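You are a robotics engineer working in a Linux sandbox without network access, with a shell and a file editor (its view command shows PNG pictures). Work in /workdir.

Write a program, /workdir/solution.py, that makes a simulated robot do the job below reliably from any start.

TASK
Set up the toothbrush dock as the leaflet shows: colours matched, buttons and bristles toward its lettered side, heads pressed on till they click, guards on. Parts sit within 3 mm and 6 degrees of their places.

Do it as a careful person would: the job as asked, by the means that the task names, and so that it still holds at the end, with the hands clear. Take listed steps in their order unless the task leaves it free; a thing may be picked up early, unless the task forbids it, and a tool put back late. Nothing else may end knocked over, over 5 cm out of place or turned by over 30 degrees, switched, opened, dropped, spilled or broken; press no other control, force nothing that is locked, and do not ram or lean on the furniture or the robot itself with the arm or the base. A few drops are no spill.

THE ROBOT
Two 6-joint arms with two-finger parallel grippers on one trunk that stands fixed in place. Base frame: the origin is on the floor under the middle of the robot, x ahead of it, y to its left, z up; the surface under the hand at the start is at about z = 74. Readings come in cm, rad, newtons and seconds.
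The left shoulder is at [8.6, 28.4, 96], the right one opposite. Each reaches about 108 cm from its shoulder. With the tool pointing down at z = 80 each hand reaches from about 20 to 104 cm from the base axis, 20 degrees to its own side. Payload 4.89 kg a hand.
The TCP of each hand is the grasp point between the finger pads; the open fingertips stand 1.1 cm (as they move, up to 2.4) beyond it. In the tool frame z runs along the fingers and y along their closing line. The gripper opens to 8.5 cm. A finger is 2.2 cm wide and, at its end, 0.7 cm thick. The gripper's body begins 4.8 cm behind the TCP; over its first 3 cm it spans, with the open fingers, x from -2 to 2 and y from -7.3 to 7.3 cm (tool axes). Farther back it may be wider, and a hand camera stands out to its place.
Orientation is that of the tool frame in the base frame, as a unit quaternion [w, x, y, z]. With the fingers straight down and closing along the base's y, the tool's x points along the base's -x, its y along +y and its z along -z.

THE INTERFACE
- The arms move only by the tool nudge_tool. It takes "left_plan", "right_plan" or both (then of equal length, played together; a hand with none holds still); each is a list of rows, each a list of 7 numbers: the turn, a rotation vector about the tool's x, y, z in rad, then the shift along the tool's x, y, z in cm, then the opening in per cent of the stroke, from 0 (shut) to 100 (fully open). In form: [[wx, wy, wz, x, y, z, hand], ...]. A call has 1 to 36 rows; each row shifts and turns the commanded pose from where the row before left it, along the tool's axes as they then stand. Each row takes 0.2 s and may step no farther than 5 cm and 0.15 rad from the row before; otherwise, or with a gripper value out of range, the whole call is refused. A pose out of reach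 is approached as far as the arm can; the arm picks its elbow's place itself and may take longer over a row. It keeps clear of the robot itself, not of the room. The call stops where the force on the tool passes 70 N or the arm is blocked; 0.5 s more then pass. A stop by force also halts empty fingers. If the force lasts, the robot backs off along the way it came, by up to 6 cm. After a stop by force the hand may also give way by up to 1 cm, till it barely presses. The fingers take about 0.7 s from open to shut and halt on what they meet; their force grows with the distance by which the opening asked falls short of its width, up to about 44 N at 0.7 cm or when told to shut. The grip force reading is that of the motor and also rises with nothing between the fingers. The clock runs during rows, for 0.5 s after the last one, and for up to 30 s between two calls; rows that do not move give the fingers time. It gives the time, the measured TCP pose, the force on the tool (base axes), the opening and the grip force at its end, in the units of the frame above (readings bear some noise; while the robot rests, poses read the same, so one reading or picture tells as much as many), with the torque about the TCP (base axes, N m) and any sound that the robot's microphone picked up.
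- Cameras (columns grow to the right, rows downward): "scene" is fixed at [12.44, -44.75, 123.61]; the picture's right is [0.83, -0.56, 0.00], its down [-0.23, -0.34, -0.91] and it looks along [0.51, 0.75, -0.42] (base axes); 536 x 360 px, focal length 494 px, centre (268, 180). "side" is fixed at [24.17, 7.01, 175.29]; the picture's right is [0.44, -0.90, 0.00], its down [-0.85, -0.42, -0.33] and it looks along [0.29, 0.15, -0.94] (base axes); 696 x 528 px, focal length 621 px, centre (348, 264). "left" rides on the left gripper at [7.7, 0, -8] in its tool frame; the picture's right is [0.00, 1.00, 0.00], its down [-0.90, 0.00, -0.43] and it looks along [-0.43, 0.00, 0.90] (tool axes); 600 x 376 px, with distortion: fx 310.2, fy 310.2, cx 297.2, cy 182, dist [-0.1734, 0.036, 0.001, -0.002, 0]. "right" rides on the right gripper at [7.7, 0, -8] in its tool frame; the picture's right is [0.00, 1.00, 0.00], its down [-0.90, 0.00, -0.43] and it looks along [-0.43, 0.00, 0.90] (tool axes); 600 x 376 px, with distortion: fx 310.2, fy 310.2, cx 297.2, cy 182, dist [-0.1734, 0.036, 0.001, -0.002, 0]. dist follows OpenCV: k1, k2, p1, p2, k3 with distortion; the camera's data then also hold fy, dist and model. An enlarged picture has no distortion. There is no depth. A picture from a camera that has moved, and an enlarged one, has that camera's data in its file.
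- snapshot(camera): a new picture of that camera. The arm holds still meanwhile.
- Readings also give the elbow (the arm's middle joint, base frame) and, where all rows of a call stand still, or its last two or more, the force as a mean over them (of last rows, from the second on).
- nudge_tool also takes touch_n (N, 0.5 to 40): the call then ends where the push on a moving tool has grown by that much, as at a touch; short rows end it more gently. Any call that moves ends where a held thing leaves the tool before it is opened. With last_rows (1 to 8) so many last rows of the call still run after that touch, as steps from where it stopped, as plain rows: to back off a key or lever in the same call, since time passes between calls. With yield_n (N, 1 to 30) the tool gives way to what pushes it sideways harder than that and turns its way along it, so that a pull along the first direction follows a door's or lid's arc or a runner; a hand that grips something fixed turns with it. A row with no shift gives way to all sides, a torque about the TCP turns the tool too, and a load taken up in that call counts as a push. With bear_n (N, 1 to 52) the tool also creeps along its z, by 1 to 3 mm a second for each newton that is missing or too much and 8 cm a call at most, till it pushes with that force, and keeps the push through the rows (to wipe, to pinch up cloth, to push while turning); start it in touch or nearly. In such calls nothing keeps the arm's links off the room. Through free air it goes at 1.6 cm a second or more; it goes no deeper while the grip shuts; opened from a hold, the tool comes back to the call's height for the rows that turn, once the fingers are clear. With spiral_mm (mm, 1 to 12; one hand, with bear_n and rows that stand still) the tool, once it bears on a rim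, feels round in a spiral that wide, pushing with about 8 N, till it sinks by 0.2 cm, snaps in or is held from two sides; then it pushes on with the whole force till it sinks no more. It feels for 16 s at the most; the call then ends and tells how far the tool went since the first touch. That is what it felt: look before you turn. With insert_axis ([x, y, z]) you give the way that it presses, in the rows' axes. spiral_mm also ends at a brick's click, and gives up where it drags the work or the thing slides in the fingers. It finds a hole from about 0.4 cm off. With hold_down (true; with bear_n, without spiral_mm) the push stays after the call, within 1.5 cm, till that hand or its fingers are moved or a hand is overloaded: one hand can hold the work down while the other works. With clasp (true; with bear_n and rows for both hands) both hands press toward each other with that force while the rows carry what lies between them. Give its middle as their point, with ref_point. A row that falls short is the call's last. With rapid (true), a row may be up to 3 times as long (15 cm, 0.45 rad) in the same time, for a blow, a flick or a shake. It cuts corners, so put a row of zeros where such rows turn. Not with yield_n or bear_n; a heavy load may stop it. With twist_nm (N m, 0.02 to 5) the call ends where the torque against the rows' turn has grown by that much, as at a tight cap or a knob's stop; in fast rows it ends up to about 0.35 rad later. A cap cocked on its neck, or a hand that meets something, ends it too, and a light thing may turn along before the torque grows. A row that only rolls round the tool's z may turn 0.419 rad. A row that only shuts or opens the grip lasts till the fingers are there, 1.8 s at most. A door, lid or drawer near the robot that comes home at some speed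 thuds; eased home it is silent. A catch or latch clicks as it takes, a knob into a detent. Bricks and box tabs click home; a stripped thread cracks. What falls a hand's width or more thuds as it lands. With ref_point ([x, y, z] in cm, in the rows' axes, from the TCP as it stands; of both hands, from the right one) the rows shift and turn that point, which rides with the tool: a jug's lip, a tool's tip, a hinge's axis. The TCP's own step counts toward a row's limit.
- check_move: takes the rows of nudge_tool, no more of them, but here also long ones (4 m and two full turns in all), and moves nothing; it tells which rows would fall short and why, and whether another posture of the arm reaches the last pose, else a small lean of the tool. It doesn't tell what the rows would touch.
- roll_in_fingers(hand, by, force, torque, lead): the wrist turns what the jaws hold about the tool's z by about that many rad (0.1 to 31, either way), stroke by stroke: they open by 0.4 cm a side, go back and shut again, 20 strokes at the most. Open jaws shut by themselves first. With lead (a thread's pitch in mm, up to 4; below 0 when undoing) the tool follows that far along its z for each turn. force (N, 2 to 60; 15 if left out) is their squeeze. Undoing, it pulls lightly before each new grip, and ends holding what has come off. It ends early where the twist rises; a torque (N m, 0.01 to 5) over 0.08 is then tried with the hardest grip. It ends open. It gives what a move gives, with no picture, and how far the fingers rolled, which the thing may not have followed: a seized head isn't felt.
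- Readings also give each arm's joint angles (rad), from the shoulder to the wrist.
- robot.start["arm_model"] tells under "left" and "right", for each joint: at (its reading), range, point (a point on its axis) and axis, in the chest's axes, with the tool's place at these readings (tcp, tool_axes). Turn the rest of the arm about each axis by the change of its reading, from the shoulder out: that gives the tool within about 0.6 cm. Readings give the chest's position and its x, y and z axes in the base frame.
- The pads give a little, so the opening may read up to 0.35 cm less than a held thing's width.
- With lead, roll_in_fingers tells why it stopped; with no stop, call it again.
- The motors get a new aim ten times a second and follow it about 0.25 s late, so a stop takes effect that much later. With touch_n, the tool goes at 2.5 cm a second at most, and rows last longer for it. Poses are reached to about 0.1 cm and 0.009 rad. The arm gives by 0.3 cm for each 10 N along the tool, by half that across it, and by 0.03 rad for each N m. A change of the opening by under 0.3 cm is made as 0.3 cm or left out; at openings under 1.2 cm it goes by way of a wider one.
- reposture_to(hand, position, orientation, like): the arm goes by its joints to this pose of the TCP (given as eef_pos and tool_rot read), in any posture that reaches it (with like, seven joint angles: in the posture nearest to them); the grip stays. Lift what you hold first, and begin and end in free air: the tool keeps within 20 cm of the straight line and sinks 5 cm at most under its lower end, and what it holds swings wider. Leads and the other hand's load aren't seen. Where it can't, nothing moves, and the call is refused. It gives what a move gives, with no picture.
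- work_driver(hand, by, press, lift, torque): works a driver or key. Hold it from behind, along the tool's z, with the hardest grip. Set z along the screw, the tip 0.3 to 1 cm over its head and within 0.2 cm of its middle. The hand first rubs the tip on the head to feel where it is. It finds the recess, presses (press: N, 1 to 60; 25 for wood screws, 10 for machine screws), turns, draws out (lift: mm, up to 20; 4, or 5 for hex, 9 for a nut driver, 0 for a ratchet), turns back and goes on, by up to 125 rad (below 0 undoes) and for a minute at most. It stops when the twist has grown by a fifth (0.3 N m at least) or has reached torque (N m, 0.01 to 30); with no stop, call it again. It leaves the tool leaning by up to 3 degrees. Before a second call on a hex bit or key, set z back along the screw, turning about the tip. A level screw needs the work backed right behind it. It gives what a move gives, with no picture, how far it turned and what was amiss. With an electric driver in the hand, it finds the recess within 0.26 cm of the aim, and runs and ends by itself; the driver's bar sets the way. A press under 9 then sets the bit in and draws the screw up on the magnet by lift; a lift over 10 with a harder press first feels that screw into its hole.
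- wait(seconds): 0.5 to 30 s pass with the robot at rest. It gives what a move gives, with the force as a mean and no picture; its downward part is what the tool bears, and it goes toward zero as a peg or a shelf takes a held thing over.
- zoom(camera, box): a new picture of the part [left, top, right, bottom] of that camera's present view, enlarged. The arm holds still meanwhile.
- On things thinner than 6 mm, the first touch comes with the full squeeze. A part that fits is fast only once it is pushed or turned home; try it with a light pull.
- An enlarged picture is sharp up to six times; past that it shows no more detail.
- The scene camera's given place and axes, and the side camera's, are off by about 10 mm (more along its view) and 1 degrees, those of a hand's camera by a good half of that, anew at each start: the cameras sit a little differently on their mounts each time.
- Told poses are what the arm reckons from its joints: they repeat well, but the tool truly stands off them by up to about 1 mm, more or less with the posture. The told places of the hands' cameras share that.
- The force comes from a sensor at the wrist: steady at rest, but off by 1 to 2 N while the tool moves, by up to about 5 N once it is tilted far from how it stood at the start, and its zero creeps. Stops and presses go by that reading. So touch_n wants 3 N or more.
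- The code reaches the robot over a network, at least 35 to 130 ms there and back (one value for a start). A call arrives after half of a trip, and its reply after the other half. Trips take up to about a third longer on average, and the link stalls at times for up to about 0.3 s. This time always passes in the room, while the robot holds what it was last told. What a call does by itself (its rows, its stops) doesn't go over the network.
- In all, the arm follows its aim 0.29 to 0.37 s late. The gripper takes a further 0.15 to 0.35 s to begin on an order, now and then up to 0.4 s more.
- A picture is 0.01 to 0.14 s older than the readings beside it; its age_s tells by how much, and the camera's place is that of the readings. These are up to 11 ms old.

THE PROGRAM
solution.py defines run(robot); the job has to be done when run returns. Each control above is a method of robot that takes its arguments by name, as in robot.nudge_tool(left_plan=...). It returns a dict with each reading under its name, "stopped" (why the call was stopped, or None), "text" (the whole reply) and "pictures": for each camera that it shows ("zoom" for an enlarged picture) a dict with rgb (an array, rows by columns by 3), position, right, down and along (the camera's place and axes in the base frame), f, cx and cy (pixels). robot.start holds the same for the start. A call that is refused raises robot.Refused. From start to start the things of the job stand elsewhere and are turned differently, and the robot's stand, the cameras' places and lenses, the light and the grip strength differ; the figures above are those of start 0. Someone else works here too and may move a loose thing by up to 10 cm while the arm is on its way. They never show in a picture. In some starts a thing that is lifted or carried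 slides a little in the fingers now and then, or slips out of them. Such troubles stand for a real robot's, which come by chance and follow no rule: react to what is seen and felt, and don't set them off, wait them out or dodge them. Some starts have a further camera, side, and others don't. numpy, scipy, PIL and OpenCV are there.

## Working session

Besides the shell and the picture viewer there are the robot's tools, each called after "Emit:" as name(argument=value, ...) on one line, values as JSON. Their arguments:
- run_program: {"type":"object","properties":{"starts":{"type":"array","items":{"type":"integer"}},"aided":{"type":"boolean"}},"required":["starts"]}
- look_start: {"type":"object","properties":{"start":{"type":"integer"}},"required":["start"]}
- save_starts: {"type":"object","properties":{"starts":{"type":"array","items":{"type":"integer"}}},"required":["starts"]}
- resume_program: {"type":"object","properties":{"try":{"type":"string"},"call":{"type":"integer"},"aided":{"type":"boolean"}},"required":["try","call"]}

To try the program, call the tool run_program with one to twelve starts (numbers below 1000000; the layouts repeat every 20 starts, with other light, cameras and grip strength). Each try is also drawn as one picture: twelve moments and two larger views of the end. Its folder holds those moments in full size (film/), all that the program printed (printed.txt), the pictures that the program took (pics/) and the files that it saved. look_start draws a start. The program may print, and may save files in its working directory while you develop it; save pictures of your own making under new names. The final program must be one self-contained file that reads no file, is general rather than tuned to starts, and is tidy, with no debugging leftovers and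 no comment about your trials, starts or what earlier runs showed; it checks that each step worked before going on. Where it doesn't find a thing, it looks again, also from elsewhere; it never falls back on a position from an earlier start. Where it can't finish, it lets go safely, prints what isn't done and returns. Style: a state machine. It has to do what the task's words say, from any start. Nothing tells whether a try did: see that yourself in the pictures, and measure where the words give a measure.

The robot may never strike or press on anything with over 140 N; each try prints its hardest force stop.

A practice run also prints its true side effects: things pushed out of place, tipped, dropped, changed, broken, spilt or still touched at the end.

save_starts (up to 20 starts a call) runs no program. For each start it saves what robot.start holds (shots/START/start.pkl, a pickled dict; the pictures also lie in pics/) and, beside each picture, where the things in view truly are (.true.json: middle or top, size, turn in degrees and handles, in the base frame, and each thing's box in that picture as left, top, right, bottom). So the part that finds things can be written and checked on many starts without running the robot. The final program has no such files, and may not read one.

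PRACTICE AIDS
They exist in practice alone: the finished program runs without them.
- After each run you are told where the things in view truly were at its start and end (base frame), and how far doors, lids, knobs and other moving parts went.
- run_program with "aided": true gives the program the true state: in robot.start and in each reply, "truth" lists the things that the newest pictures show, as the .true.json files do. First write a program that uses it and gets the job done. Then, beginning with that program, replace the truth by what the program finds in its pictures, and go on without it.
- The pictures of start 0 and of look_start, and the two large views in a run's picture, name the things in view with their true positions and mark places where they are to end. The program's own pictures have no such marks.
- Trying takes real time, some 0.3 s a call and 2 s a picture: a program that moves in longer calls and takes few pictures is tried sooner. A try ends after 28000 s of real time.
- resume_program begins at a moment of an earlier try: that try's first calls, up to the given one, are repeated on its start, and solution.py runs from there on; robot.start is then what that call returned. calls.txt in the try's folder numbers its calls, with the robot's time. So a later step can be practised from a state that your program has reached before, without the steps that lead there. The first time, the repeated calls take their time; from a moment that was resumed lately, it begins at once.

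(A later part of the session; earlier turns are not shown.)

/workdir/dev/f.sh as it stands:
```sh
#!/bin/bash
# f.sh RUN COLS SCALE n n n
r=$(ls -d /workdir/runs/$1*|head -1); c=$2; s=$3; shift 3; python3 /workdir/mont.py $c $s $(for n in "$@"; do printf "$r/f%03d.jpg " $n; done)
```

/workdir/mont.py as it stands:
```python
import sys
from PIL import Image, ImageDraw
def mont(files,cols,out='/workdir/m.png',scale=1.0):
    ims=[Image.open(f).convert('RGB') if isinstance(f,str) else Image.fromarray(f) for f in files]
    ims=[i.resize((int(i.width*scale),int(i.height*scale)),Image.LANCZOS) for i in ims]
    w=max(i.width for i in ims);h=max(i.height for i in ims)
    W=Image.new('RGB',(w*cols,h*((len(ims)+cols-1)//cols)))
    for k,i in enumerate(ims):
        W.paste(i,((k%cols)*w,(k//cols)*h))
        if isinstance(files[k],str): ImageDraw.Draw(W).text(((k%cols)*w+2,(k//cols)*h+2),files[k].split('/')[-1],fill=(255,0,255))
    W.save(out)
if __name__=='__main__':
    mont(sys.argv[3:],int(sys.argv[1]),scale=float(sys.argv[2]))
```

```bash
cd /workdir && sed -n 56,182p runs/019_start2/printed.txt | grep -v "measure_seat" | cut -c1-165; dev/f.sh 019_start2 3 0.8 26 27 29 31 33 35
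```

```text
   heard thud [73.39, 37.07, 106.0] [0.0, -0.1, 0.0]
carry: the held thing left the tool (injected)
[112 t275 cpu30] recover
[116 t279 cpu30] survey
[133 t301 cpu30] find_dock
   #16 dock_at dock [68.13 19.62 77.59] y48.2 t0.0 d[ 0.02  0.01 -0.  ] e0.71 ev556 | T[-0.13 -0.02  0.01] y48 t0
[137 t309 cpu38] check
   #17 recognise blue handle [74.97 12.9  75.46] y-110.3 t8.6 d[-0.75 -0.76  0.1 ] e0.05 ev-81 BAD | T[-3.79  4.71 -0.12] y47 t0
   #18 recognise green handle [70.4  17.68 75.18] y44.1 t0.0 d[ 0.05  0.04 -0.  ] e0.79 ev236 | T[-0.12 -0.09 -0.01] y47 t0
   #19 recognise green handle [70.41 17.68 75.19] y46.9 t0.0 d[0.05 0.05 0.  ] e0.78 ev365 | T[-0.11 -0.1  -0.02] y47 t0
   #20 recognise purple handle [61.42 25.66 75.2 ] y48.0 t0.0 d[0.   0.05 0.01] e0.75 ev219 | T[-0.12 -0.09 -0.03] y48 t0
[152 t361 cpu44] take_stock
   #21 recognise blue handle [75.08 40.   75.63] y-79.2 t86.4 d[ 0.21 -0.61  0.32] e0.54 ev47 | T[-0.54  0.06 -0.06] y-220 t99
   #22 recognise blue handle [74.49 41.56 77.19] y-90.5 t98.9 d[-0.3  -0.43  0.62] e0.65 ev130 | T[-0.03 -0.12 -0.37] y-220 t99
   #23 recognise blue handle [74.37 41.13 76.49] y-88.4 t96.6 d[-0.35 -0.76  0.19] e0.58 ev204 | T[0.02 0.21 0.06] y-220 t99
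   #24 recognise blue handle [74.51 40.99 76.27] y-88.2 t93.0 d[-0.13 -0.63  0.35] e0.47 ev175 | T[-0.2   0.08 -0.09] y-220 t99
   #25 recognise orange handle [72.86 39.34 74.77] y177.6 t9.3 d[-0.19 -0.72 -0.04] e0.72 ev163 | T[-0.14 -0.4   0.1 ] y-184 t9
[166 t401 cpu56] choose
   orange handle cost 2.3 gap 5.2 tool [72.29 37.56 86.32] y-137.4 t10.0 rel [ 0.4   0.93 11.65]
[166 t401 cpu57] approach
   #26 approach orange handle [72.91 39.36 74.77] y177.5 t9.3 d[0.04 0.02 0.  ] e0.71 ev72 | T[-0.18 -0.42  0.1 ] y-184 t9
[171 t414 cpu57] pick
   gap 2.72 held [  0.58   0.01 -11.64] y-45.1 t2.4
[177 t424 cpu57] carry
   to orange [65.89 21.61 75.19] y48.2 t0.0 cost 0.9
[179 t438 cpu57] insert
   #27 SLID orange handle [65.89 22.91 79.1 ] y48.2 t6.6 d[-0.09  0.49 -0.26] e0.45 ev37 | T[ 0.07 -0.45  0.29] y46 t3
       in tool [  1.69   0.06 -11.75] y-45.4 t8.6
   #29 SLID orange handle [65.87 23.05 79.22] y47.6 t7.8 d[-0.    0.59 -0.32] e0.46 ev34 | T[ 0.11 -0.76  0.6 ] y46 t7
       in tool [  3.11   0.02 -11.71] y-46.3 t16.4
   #31 SLID orange handle [65.87 22.54 79.47] y48.3 t4.8 d[-0.01  0.4  -0.01] e0.46 ev22 | T[ 0.11 -0.79  0.57] y48 t15
       in tool [  3.96   0.03 -11.38] y-47.2 t21.5
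   #33 SLID orange handle [65.76 22.47 79.29] y48.3 t4.6 d[-0.03  0.36 -0.16] e0.43 ev16 | T[ 0.19 -0.95  0.76] y49 t20
       in tool [  4.75   0.03 -11.17] y-48.2 t26.0
   seated tool 87.30352256366989
   stop stopped in row 17 (left hand): the force on the tool changed by as much as  [65.88, 22.17, 88.78] [0.6, 0.1, -1.3]
   #35 held orange handle [65.78 21.41 79.52] y48.0 t0.2 d[ 0.02 -0.   -0.  ] e0.33 ev-6 BAD | T[ 0.14 -0.63  0.75] y49 t24
       in tool [  4.75   0.02 -11.17] y-48.2 t26.1
   seated tool None
[190 t454 cpu63] carry
   to None [61.   72.97 73.99] y48.2 t0.0 cost 25.5
[192 t468 cpu63] put_down
   stop stopped in row 29 (left hand): the force on the tool changed by as much as  [60.95, 73.64, 85.17] [1.0, 0.9, -0.7]
[196 t479 cpu63] take_stock
   #36 recognise orange handle [59.28 73.61 73.8 ] y44.8 t0.0 d[-1.62  0.62 -0.19] e-0.11 ev-146 BAD | T[ 0.9   3.48 -6.53] y-260 t90
[200 t491 cpu64] choose
   blue handle cost 83.1 gap 4.4 tool [84.42 41.83 78.23] y-171.9 t29.8 rel [10.11  0.33 -0.61]
[200 t491 cpu65] approach
   #37 approach blue handle [73.75 41.16 76.27] y-89.0 t93.0 d[-0.76  0.07  0.  ] e0.55 ev38 | T[ 0.57  0.01 -0.09] y-220 t99
[206 t509 cpu65] pick
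   stop stopped in row 11 (left hand): the force on the tool changed by as much as  [83.55, 41.95, 78.32] [0.6, 0.6, -1.7]
   gap 2.52 held [10.06 -0.08  0.5 ] y83.9 t108.2
[212 t519 cpu65] carry
   to None [52.91 72.97 75.83] y-89.0 t93.0 cost 57.3
[214 t532 cpu66] put_down
   stop stopped in row 10 (left hand): the force on the tool changed by as much as  [62.71, 74.23, 80.38] [0.3, 0.7, -2.7]
[216 t536 cpu66] carry
   to None [46.91 75.97 75.83] y-89.0 t93.0 cost 57.9
[217 t540 cpu67] put_down
   stop stopped in row 8 (left hand): the force on the tool changed by as much as w [56.7, 77.14, 80.83] [0.6, 2.0, -2.6]
[219 t544 cpu67] carry
   to None [58.91 75.97 75.83] y-89.0 t93.0 cost 58.2
[220 t550 cpu67] put_down
   stop stopped in row 23 (left hand): the force on the tool changed by as much as  [68.58, 77.23, 77.98] [0.7, 1.1, -0.6]
[224 t560 cpu67] take_stock
   #38 recognise blue handle [59.47 75.94 75.36] y-89.9 t90.1 d[ 0.72 -0.15 -0.17] e0.64 ev134 | T[-0.1  -0.02 -0.05] y0 t90
   #39 recognise blue handle [59.4  75.79 75.66] y-89.2 t92.0 d[ 0.62 -0.2  -0.05] e0.52 ev214 | T[ 0.    0.03 -0.17] y0 t90
[230 t577 cpu70] choose
   blue handle cost 38.9 gap 4.3 tool [70.68 75.95 76.62] y-179.2 t45.0 rel [7.3  0.   8.66]
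[230 t577 cpu71] approach
   #40 approach blue handle [59.39 75.88 75.66] y-89.5 t92.0 d[-0.01  0.05  0.  ] e0.69 ev107 | T[ 0.01 -0.02 -0.17] y0 t90
[235 t590 cpu71] pick
   gap 2.69 held [ 7.3  -0.04 -8.69] y89.3 t47.3
[241 t600 cpu71] carry
   to None [67.   75.97 73.99] y48.2 t0.0 cost 29.1
[242 t608 cpu72] put_down
   stop stopped in row 24 (left hand): the force on the tool changed by as much as  [68.22, 75.08, 85.31] [0.4, -0.4, 1.7]
[246 t618 cpu72] take_stock
   #41 recognise blue handle [66.89 76.16 74.01] y93.4 t0.0 d[-0.18  0.21  0.02] e0.78 ev218 | T[-0.09 -0.12 -0.04] y51 t0
   #42 recognise blue handle [66.93 76.17 73.99] y52.0 t0.0 d[-0.15  0.22 -0.  ] e0.78 ev305 | T[-0.13 -0.12 -0.02] y51 t0
   #43 recognise blue handle [66.95 76.16 73.98] y51.8 t0.0 d[-0.12  0.21 -0.01] e0.77 ev403 | T[-0.15 -0.11 -0.01] y51 t0
[256 t649 cpu78] choose
   blue handle cost 1.3 gap 4.2 tool [66.95 76.16 85.68] y96.8 t0.0 rel [ 0.  -0.  11.7]
[256 t649 cpu79] approach
   #44 approach blue handle [66.97 76.09 73.98] y51.8 t0.0 d[ 0.02 -0.07  0.  ] e0.78 ev80 | T[-0.17 -0.04 -0.01] y51 t0
[261 t662 cpu79] pick
   gap 2.69 held [  0.07   0.01 -11.67] y-44.8 t0.2
[267 t673 cpu79] carry
   to blue [74.84 13.62 75.19] y48.2 t0.0 cost 0.7
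[269 t686 cpu79] insert
   #45 held blue handle [74.81 13.79 79.15] y48.1 t0.8 d[ 0.04  0.02 -0.02] e0.72 ev81 | T[-0.09 -0.01  0.03] y48 t1
       in tool [  0.05   0.02 -11.68] y-44.8 t0.6
   #47 held blue handle [74.85 13.56 79.42] y48.1 t0.2 d[ 0.05  0.02 -0.01] e0.72 ev81 | T[-0.17 -0.08  0.05] y48 t0
       in tool [  0.06   0.02 -11.68] y-44.8 t0.6
   seated tool 86.8697615482811
   stop stopped in row 24 (left hand): the force on the tool changed by as much as  [74.76, 13.46, 86.85] [0.0, 1.3, 1.0]
[273 t694 cpu80] release
   #49 recognise blue handle [74.85 13.63 75.18] y47.5 t0.0 d[ 0.01  0.01 -0.  ] e0.77 ev228 | T[-0.15 -0.06 -0.01] y48 t0
[280 t709 cpu82] take_stock
take_stock: no handle is found
[280 t709 cpu82] recover
[280 t709 cpu82] survey
[297 t736 cpu82] find_dock
   #50 dock_at dock [68.14 19.62 77.59] y48.2 t0.0 d[ 0.01  0.01 -0.  ] e0.95 ev620 | T[-0.14 -0.02  0.01] y48 t0
[301 t747 cpu87] check
[301 t747 cpu87] take_stock
   #51 recognise orange handle [58.46 85.93 73.55] y13.8 t79.3 d[ 1.25 -0.84 -0.96] e0.33 ev26 BAD | T[-0.36 -1.38  0.62] y-81 t90
   #52 recognise orange handle [58.34 68.62 76.14] y11.6 t93.4 d[1.01 0.2  0.18] e0.69 ev152 | T[-0.01  0.08 -0.53] y-81 t90
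   #53 recognise orange handle [59.12 68.71 75.35] y9.6 t90.1 d[ 1.44  0.21 -0.23] e0.66 ev262 | T[-0.43  0.07 -0.11] y-81 t90
   #54 recognise orange handle [59.15 68.71 75.33] y9.6 t89.9 d[ 1.45  0.21 -0.24] e0.66 ev360 | T[-0.44  0.07 -0.1 ] y-81 t90
[314 t786 cpu94] choose
   orange handle cost 37.7 gap 4.2 tool [57.24 79.92 76.57] y-80.3 t50.0 rel [6.35 0.   9.51]
[314 t786 cpu95] approach
   #55 approach orange handle [59.19 68.59 75.33] y9.7 t89.9 d[ 0.03 -0.13 -0.  ] e0.78 ev139 | T[-0.47  0.2  -0.1 ] y-81 t90
[319 t799 cpu95] pick
   gap 2.65 held [ 6.3   0.   -9.59] y38.5 t39.7
[325 t809 cpu95] carry
   to None [67.   75.97 73.99] y48.2 t0.0 cost 28.5
[327 t818 cpu96] put_down
   stop stopped in row 24 (left hand): the force on the tool changed by as much as  [68.51, 76.36, 85.41] [0.2, 0.6, -0.2]
[331 t828 cpu96] take_stock
```

View /workdir/m.png

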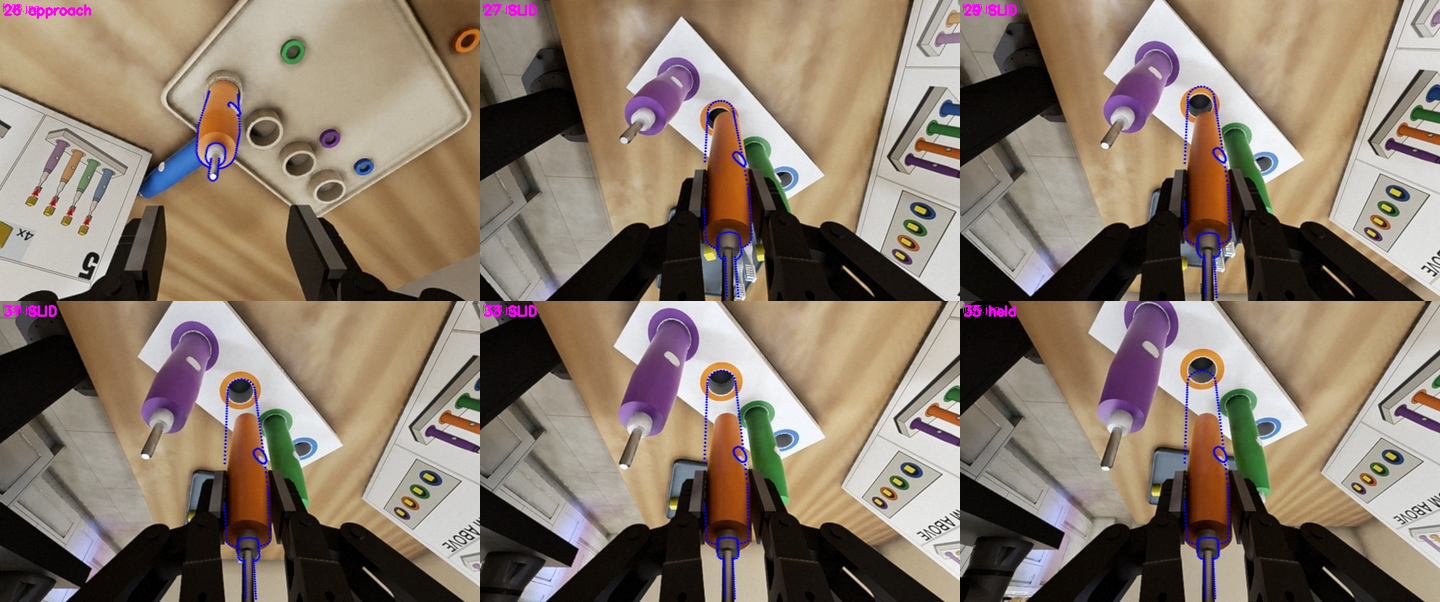

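```bash
cd /workdir && grep -n "recognise green" runs/019_start3/printed.txt | sed -n 2,8p | cut -c1-160; grep -n "recognise head" runs/019_start6/printed.txt | sed -n 5,9p | cut -c1-160;  sed -n 265,290p runs/019_start6/printed.txt | cut -c1-150; python3 - <<'E'
import cv2,numpy as np
a=cv2.imread('/workdir/runs/019_start3/f192.jpg')[:,:1200]; b=cv2.imread('/workdir/runs/019_start6/f125.jpg')[:,:1200]; c=cv2.imread('/workdir/runs/019_start2/f022.jpg')[:,:1200]
cv2.imwrite('/workdir/m.png',np.vstack([a,b,c]))
E
```

```text
46:   #13 recognise green handle [59.23 17.75 77.32] y29.4 t0.0 d[-0.39  0.13  2.23] e0.03 ev-132 BAD | T[10.59  6.35 -2.15] y-58 t0
50:   #16 recognise green handle [49.83 42.15 75.79] y-92.1 t88.4 d[ 0.49 -0.35  0.38] e0.39 ev24 BAD | T[1.98 0.45 1.16] y-206 t82
51:   #17 recognise green handle [52.21 41.21 75.4 ] y-81.3 t90.3 d[-0.89  0.79 -0.26] e0.26 ev8 BAD | T[-0.33 -0.33  1.8 ] y-206 t82
52:   #18 recognise green handle [53.23 41.85 74.37] y88.5 t10.7 d[ 1.56 -1.08 -0.07] e0.05 ev-29 BAD | T[ 5.45 -0.02 -5.15] y-206 t82
53:   #19 recognise green handle [54.34 41.41 75.28] y105.6 t90.1 d[-1.42  0.83 -0.27] e0.12 ev-40 BAD | T[-2.21 -1.21  1.81] y-206 t82
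54:   #20 recognise green handle [71.87 46.28 75.35] y114.3 t88.9 d[-0.52 -0.84 -0.03] e0.09 ev-61 BAD | T[-5.28 -0.88  1.58] y-206 t82
55:   #21 recognise green handle [63.82 37.37 75.81] y60.1 t90.3 d[0.65 1.31 0.23] e0.10 ev-48 BAD | T[2.74 0.97 1.32] y-206 t82
361:   #105 recognise head [62.32 22.21 89.57] y152.2 t9.2 d[-0.97  0.02  0.04] e0.26 ev-2 BAD | T[-4.58 -2.67  0.03] y-245 t0
363:   #106 recognise head [58.3  -9.37 75.28] y-169.8 t85.1 d[0.51 0.87 0.57] e0.73 ev217 | T[-8.36 24.65 17.89] y-245 t0
364:   #107 recognise head [58.31 -9.37 75.36] y165.7 t86.0 d[0.51 0.85 0.58] e0.70 ev342 | T[-8.36 24.67 17.87] y-245 t0
373:   #109 recognise head [58.32 -9.35 75.33] y-166.3 t85.6 d[0.01 0.03 0.01] e0.68 ev228 | T[-8.38 24.63 17.87] y-245 t0
374:   #110 recognise head [58.33 -9.35 75.35] y167.3 t86.0 d[0.02 0.02 0.  ] e0.68 ev353 | T[-8.39 24.65 17.87] y-245 t0
   gap 1.95 held [ 0.78 -0.   -2.66] y105.1 t0.4
[435 t1020 cpu131] carry
   INJECTED drop of blue ring at [62.8  22.46 93.85]
carry: the held thing left the tool (injected)
[439 t1030 cpu131] recover
[443 t1035 cpu131] survey
[460 t1059 cpu131] find_dock
   #77 dock_at dock [54.58 18.72 77.54] y114.8 t0.0 d[0.   0.02 0.  ] e0.93 ev497 | T[-0.08 -0.12  0.06] y-245 t0
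[464 t1070 cpu135] check
   #78 recognise blue ring [62.78 22.53 88.63] y0.0 t0.6 d[ 0.02  0.05 -0.01] e0.80 ev82 | T[-0.17 -0.03  0.07] y-183 t0
   #79 recognise green ring [57.31 19.96 88.64] y0.0 t0.3 d[ 0.   -0.01 -0.  ] e0.71 ev104 | T[-0.11 -0.06  0.06] y11 t0
   #80 recognise orange ring [51.79 17.44 88.62] y-0.0 t0.4 d[-0.06 -0.01 -0.02] e0.86 ev68 | T[-0.1  -0.04  0.09] y-127 t0
   #81 recognise purple ring [46.4  14.95 88.57] y-0.0 t0.5 d[-0.01  0.   -0.08] e0.77 ev72 | T[-0.1  -0.05  0.14] y-145 t0
[480 t1100 cpu138] take_stock
   #82 recognise head [ 57.44 -22.52  74.55] y180.0 t0.0 d[-0.45 -0.77  0.31] e0.61 ev241 | T[-0.15  5.32  0.07] y-180 t0
   #83 recognise head [ 57.42 -17.16  74.56] y179.7 t0.0 d[-0.47  0.84  0.31] e0.57 ev220 | T[-0.12 -0.04  0.06] y-180 t0
   #84 recognise head [57.43 -6.35 74.58] y179.9 t0.0 d[-0.46  0.4   0.33] e0.59 ev248 | T[-0.13 -0.05  0.04] y-180 t0
   #85 recognise head [ 57.44 -11.75  74.57] y180.0 t0.0 d[-0.45  0.75  0.33] e0.62 ev263 | T[-0.15 -0.05  0.04] y-180 t0
[497 t1149 cpu148] choose
   head cost 0.6 gap 3.1 tool [57.43 -6.35 82.38] y179.9 t0.0 rel [ 0.  -0.   7.8]
[497 t1149 cpu149] approach
   #86 approach head [57.47 -6.33 74.58] y179.7 t0.0 d[ 0.04  0.02 -0.  ] e0.78 ev122 | T[-0.17 -0.07  0.04] y-180 t0
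[503 t1168 cpu149] pick
   gap 1.2 held [ 0.02  0.   -7.82] y-0.0 t0.4
[509 t1178 cpu149] carry
   to purple [46.41 14.95 89.44] y114.8 t0.0 cost 0.2
```

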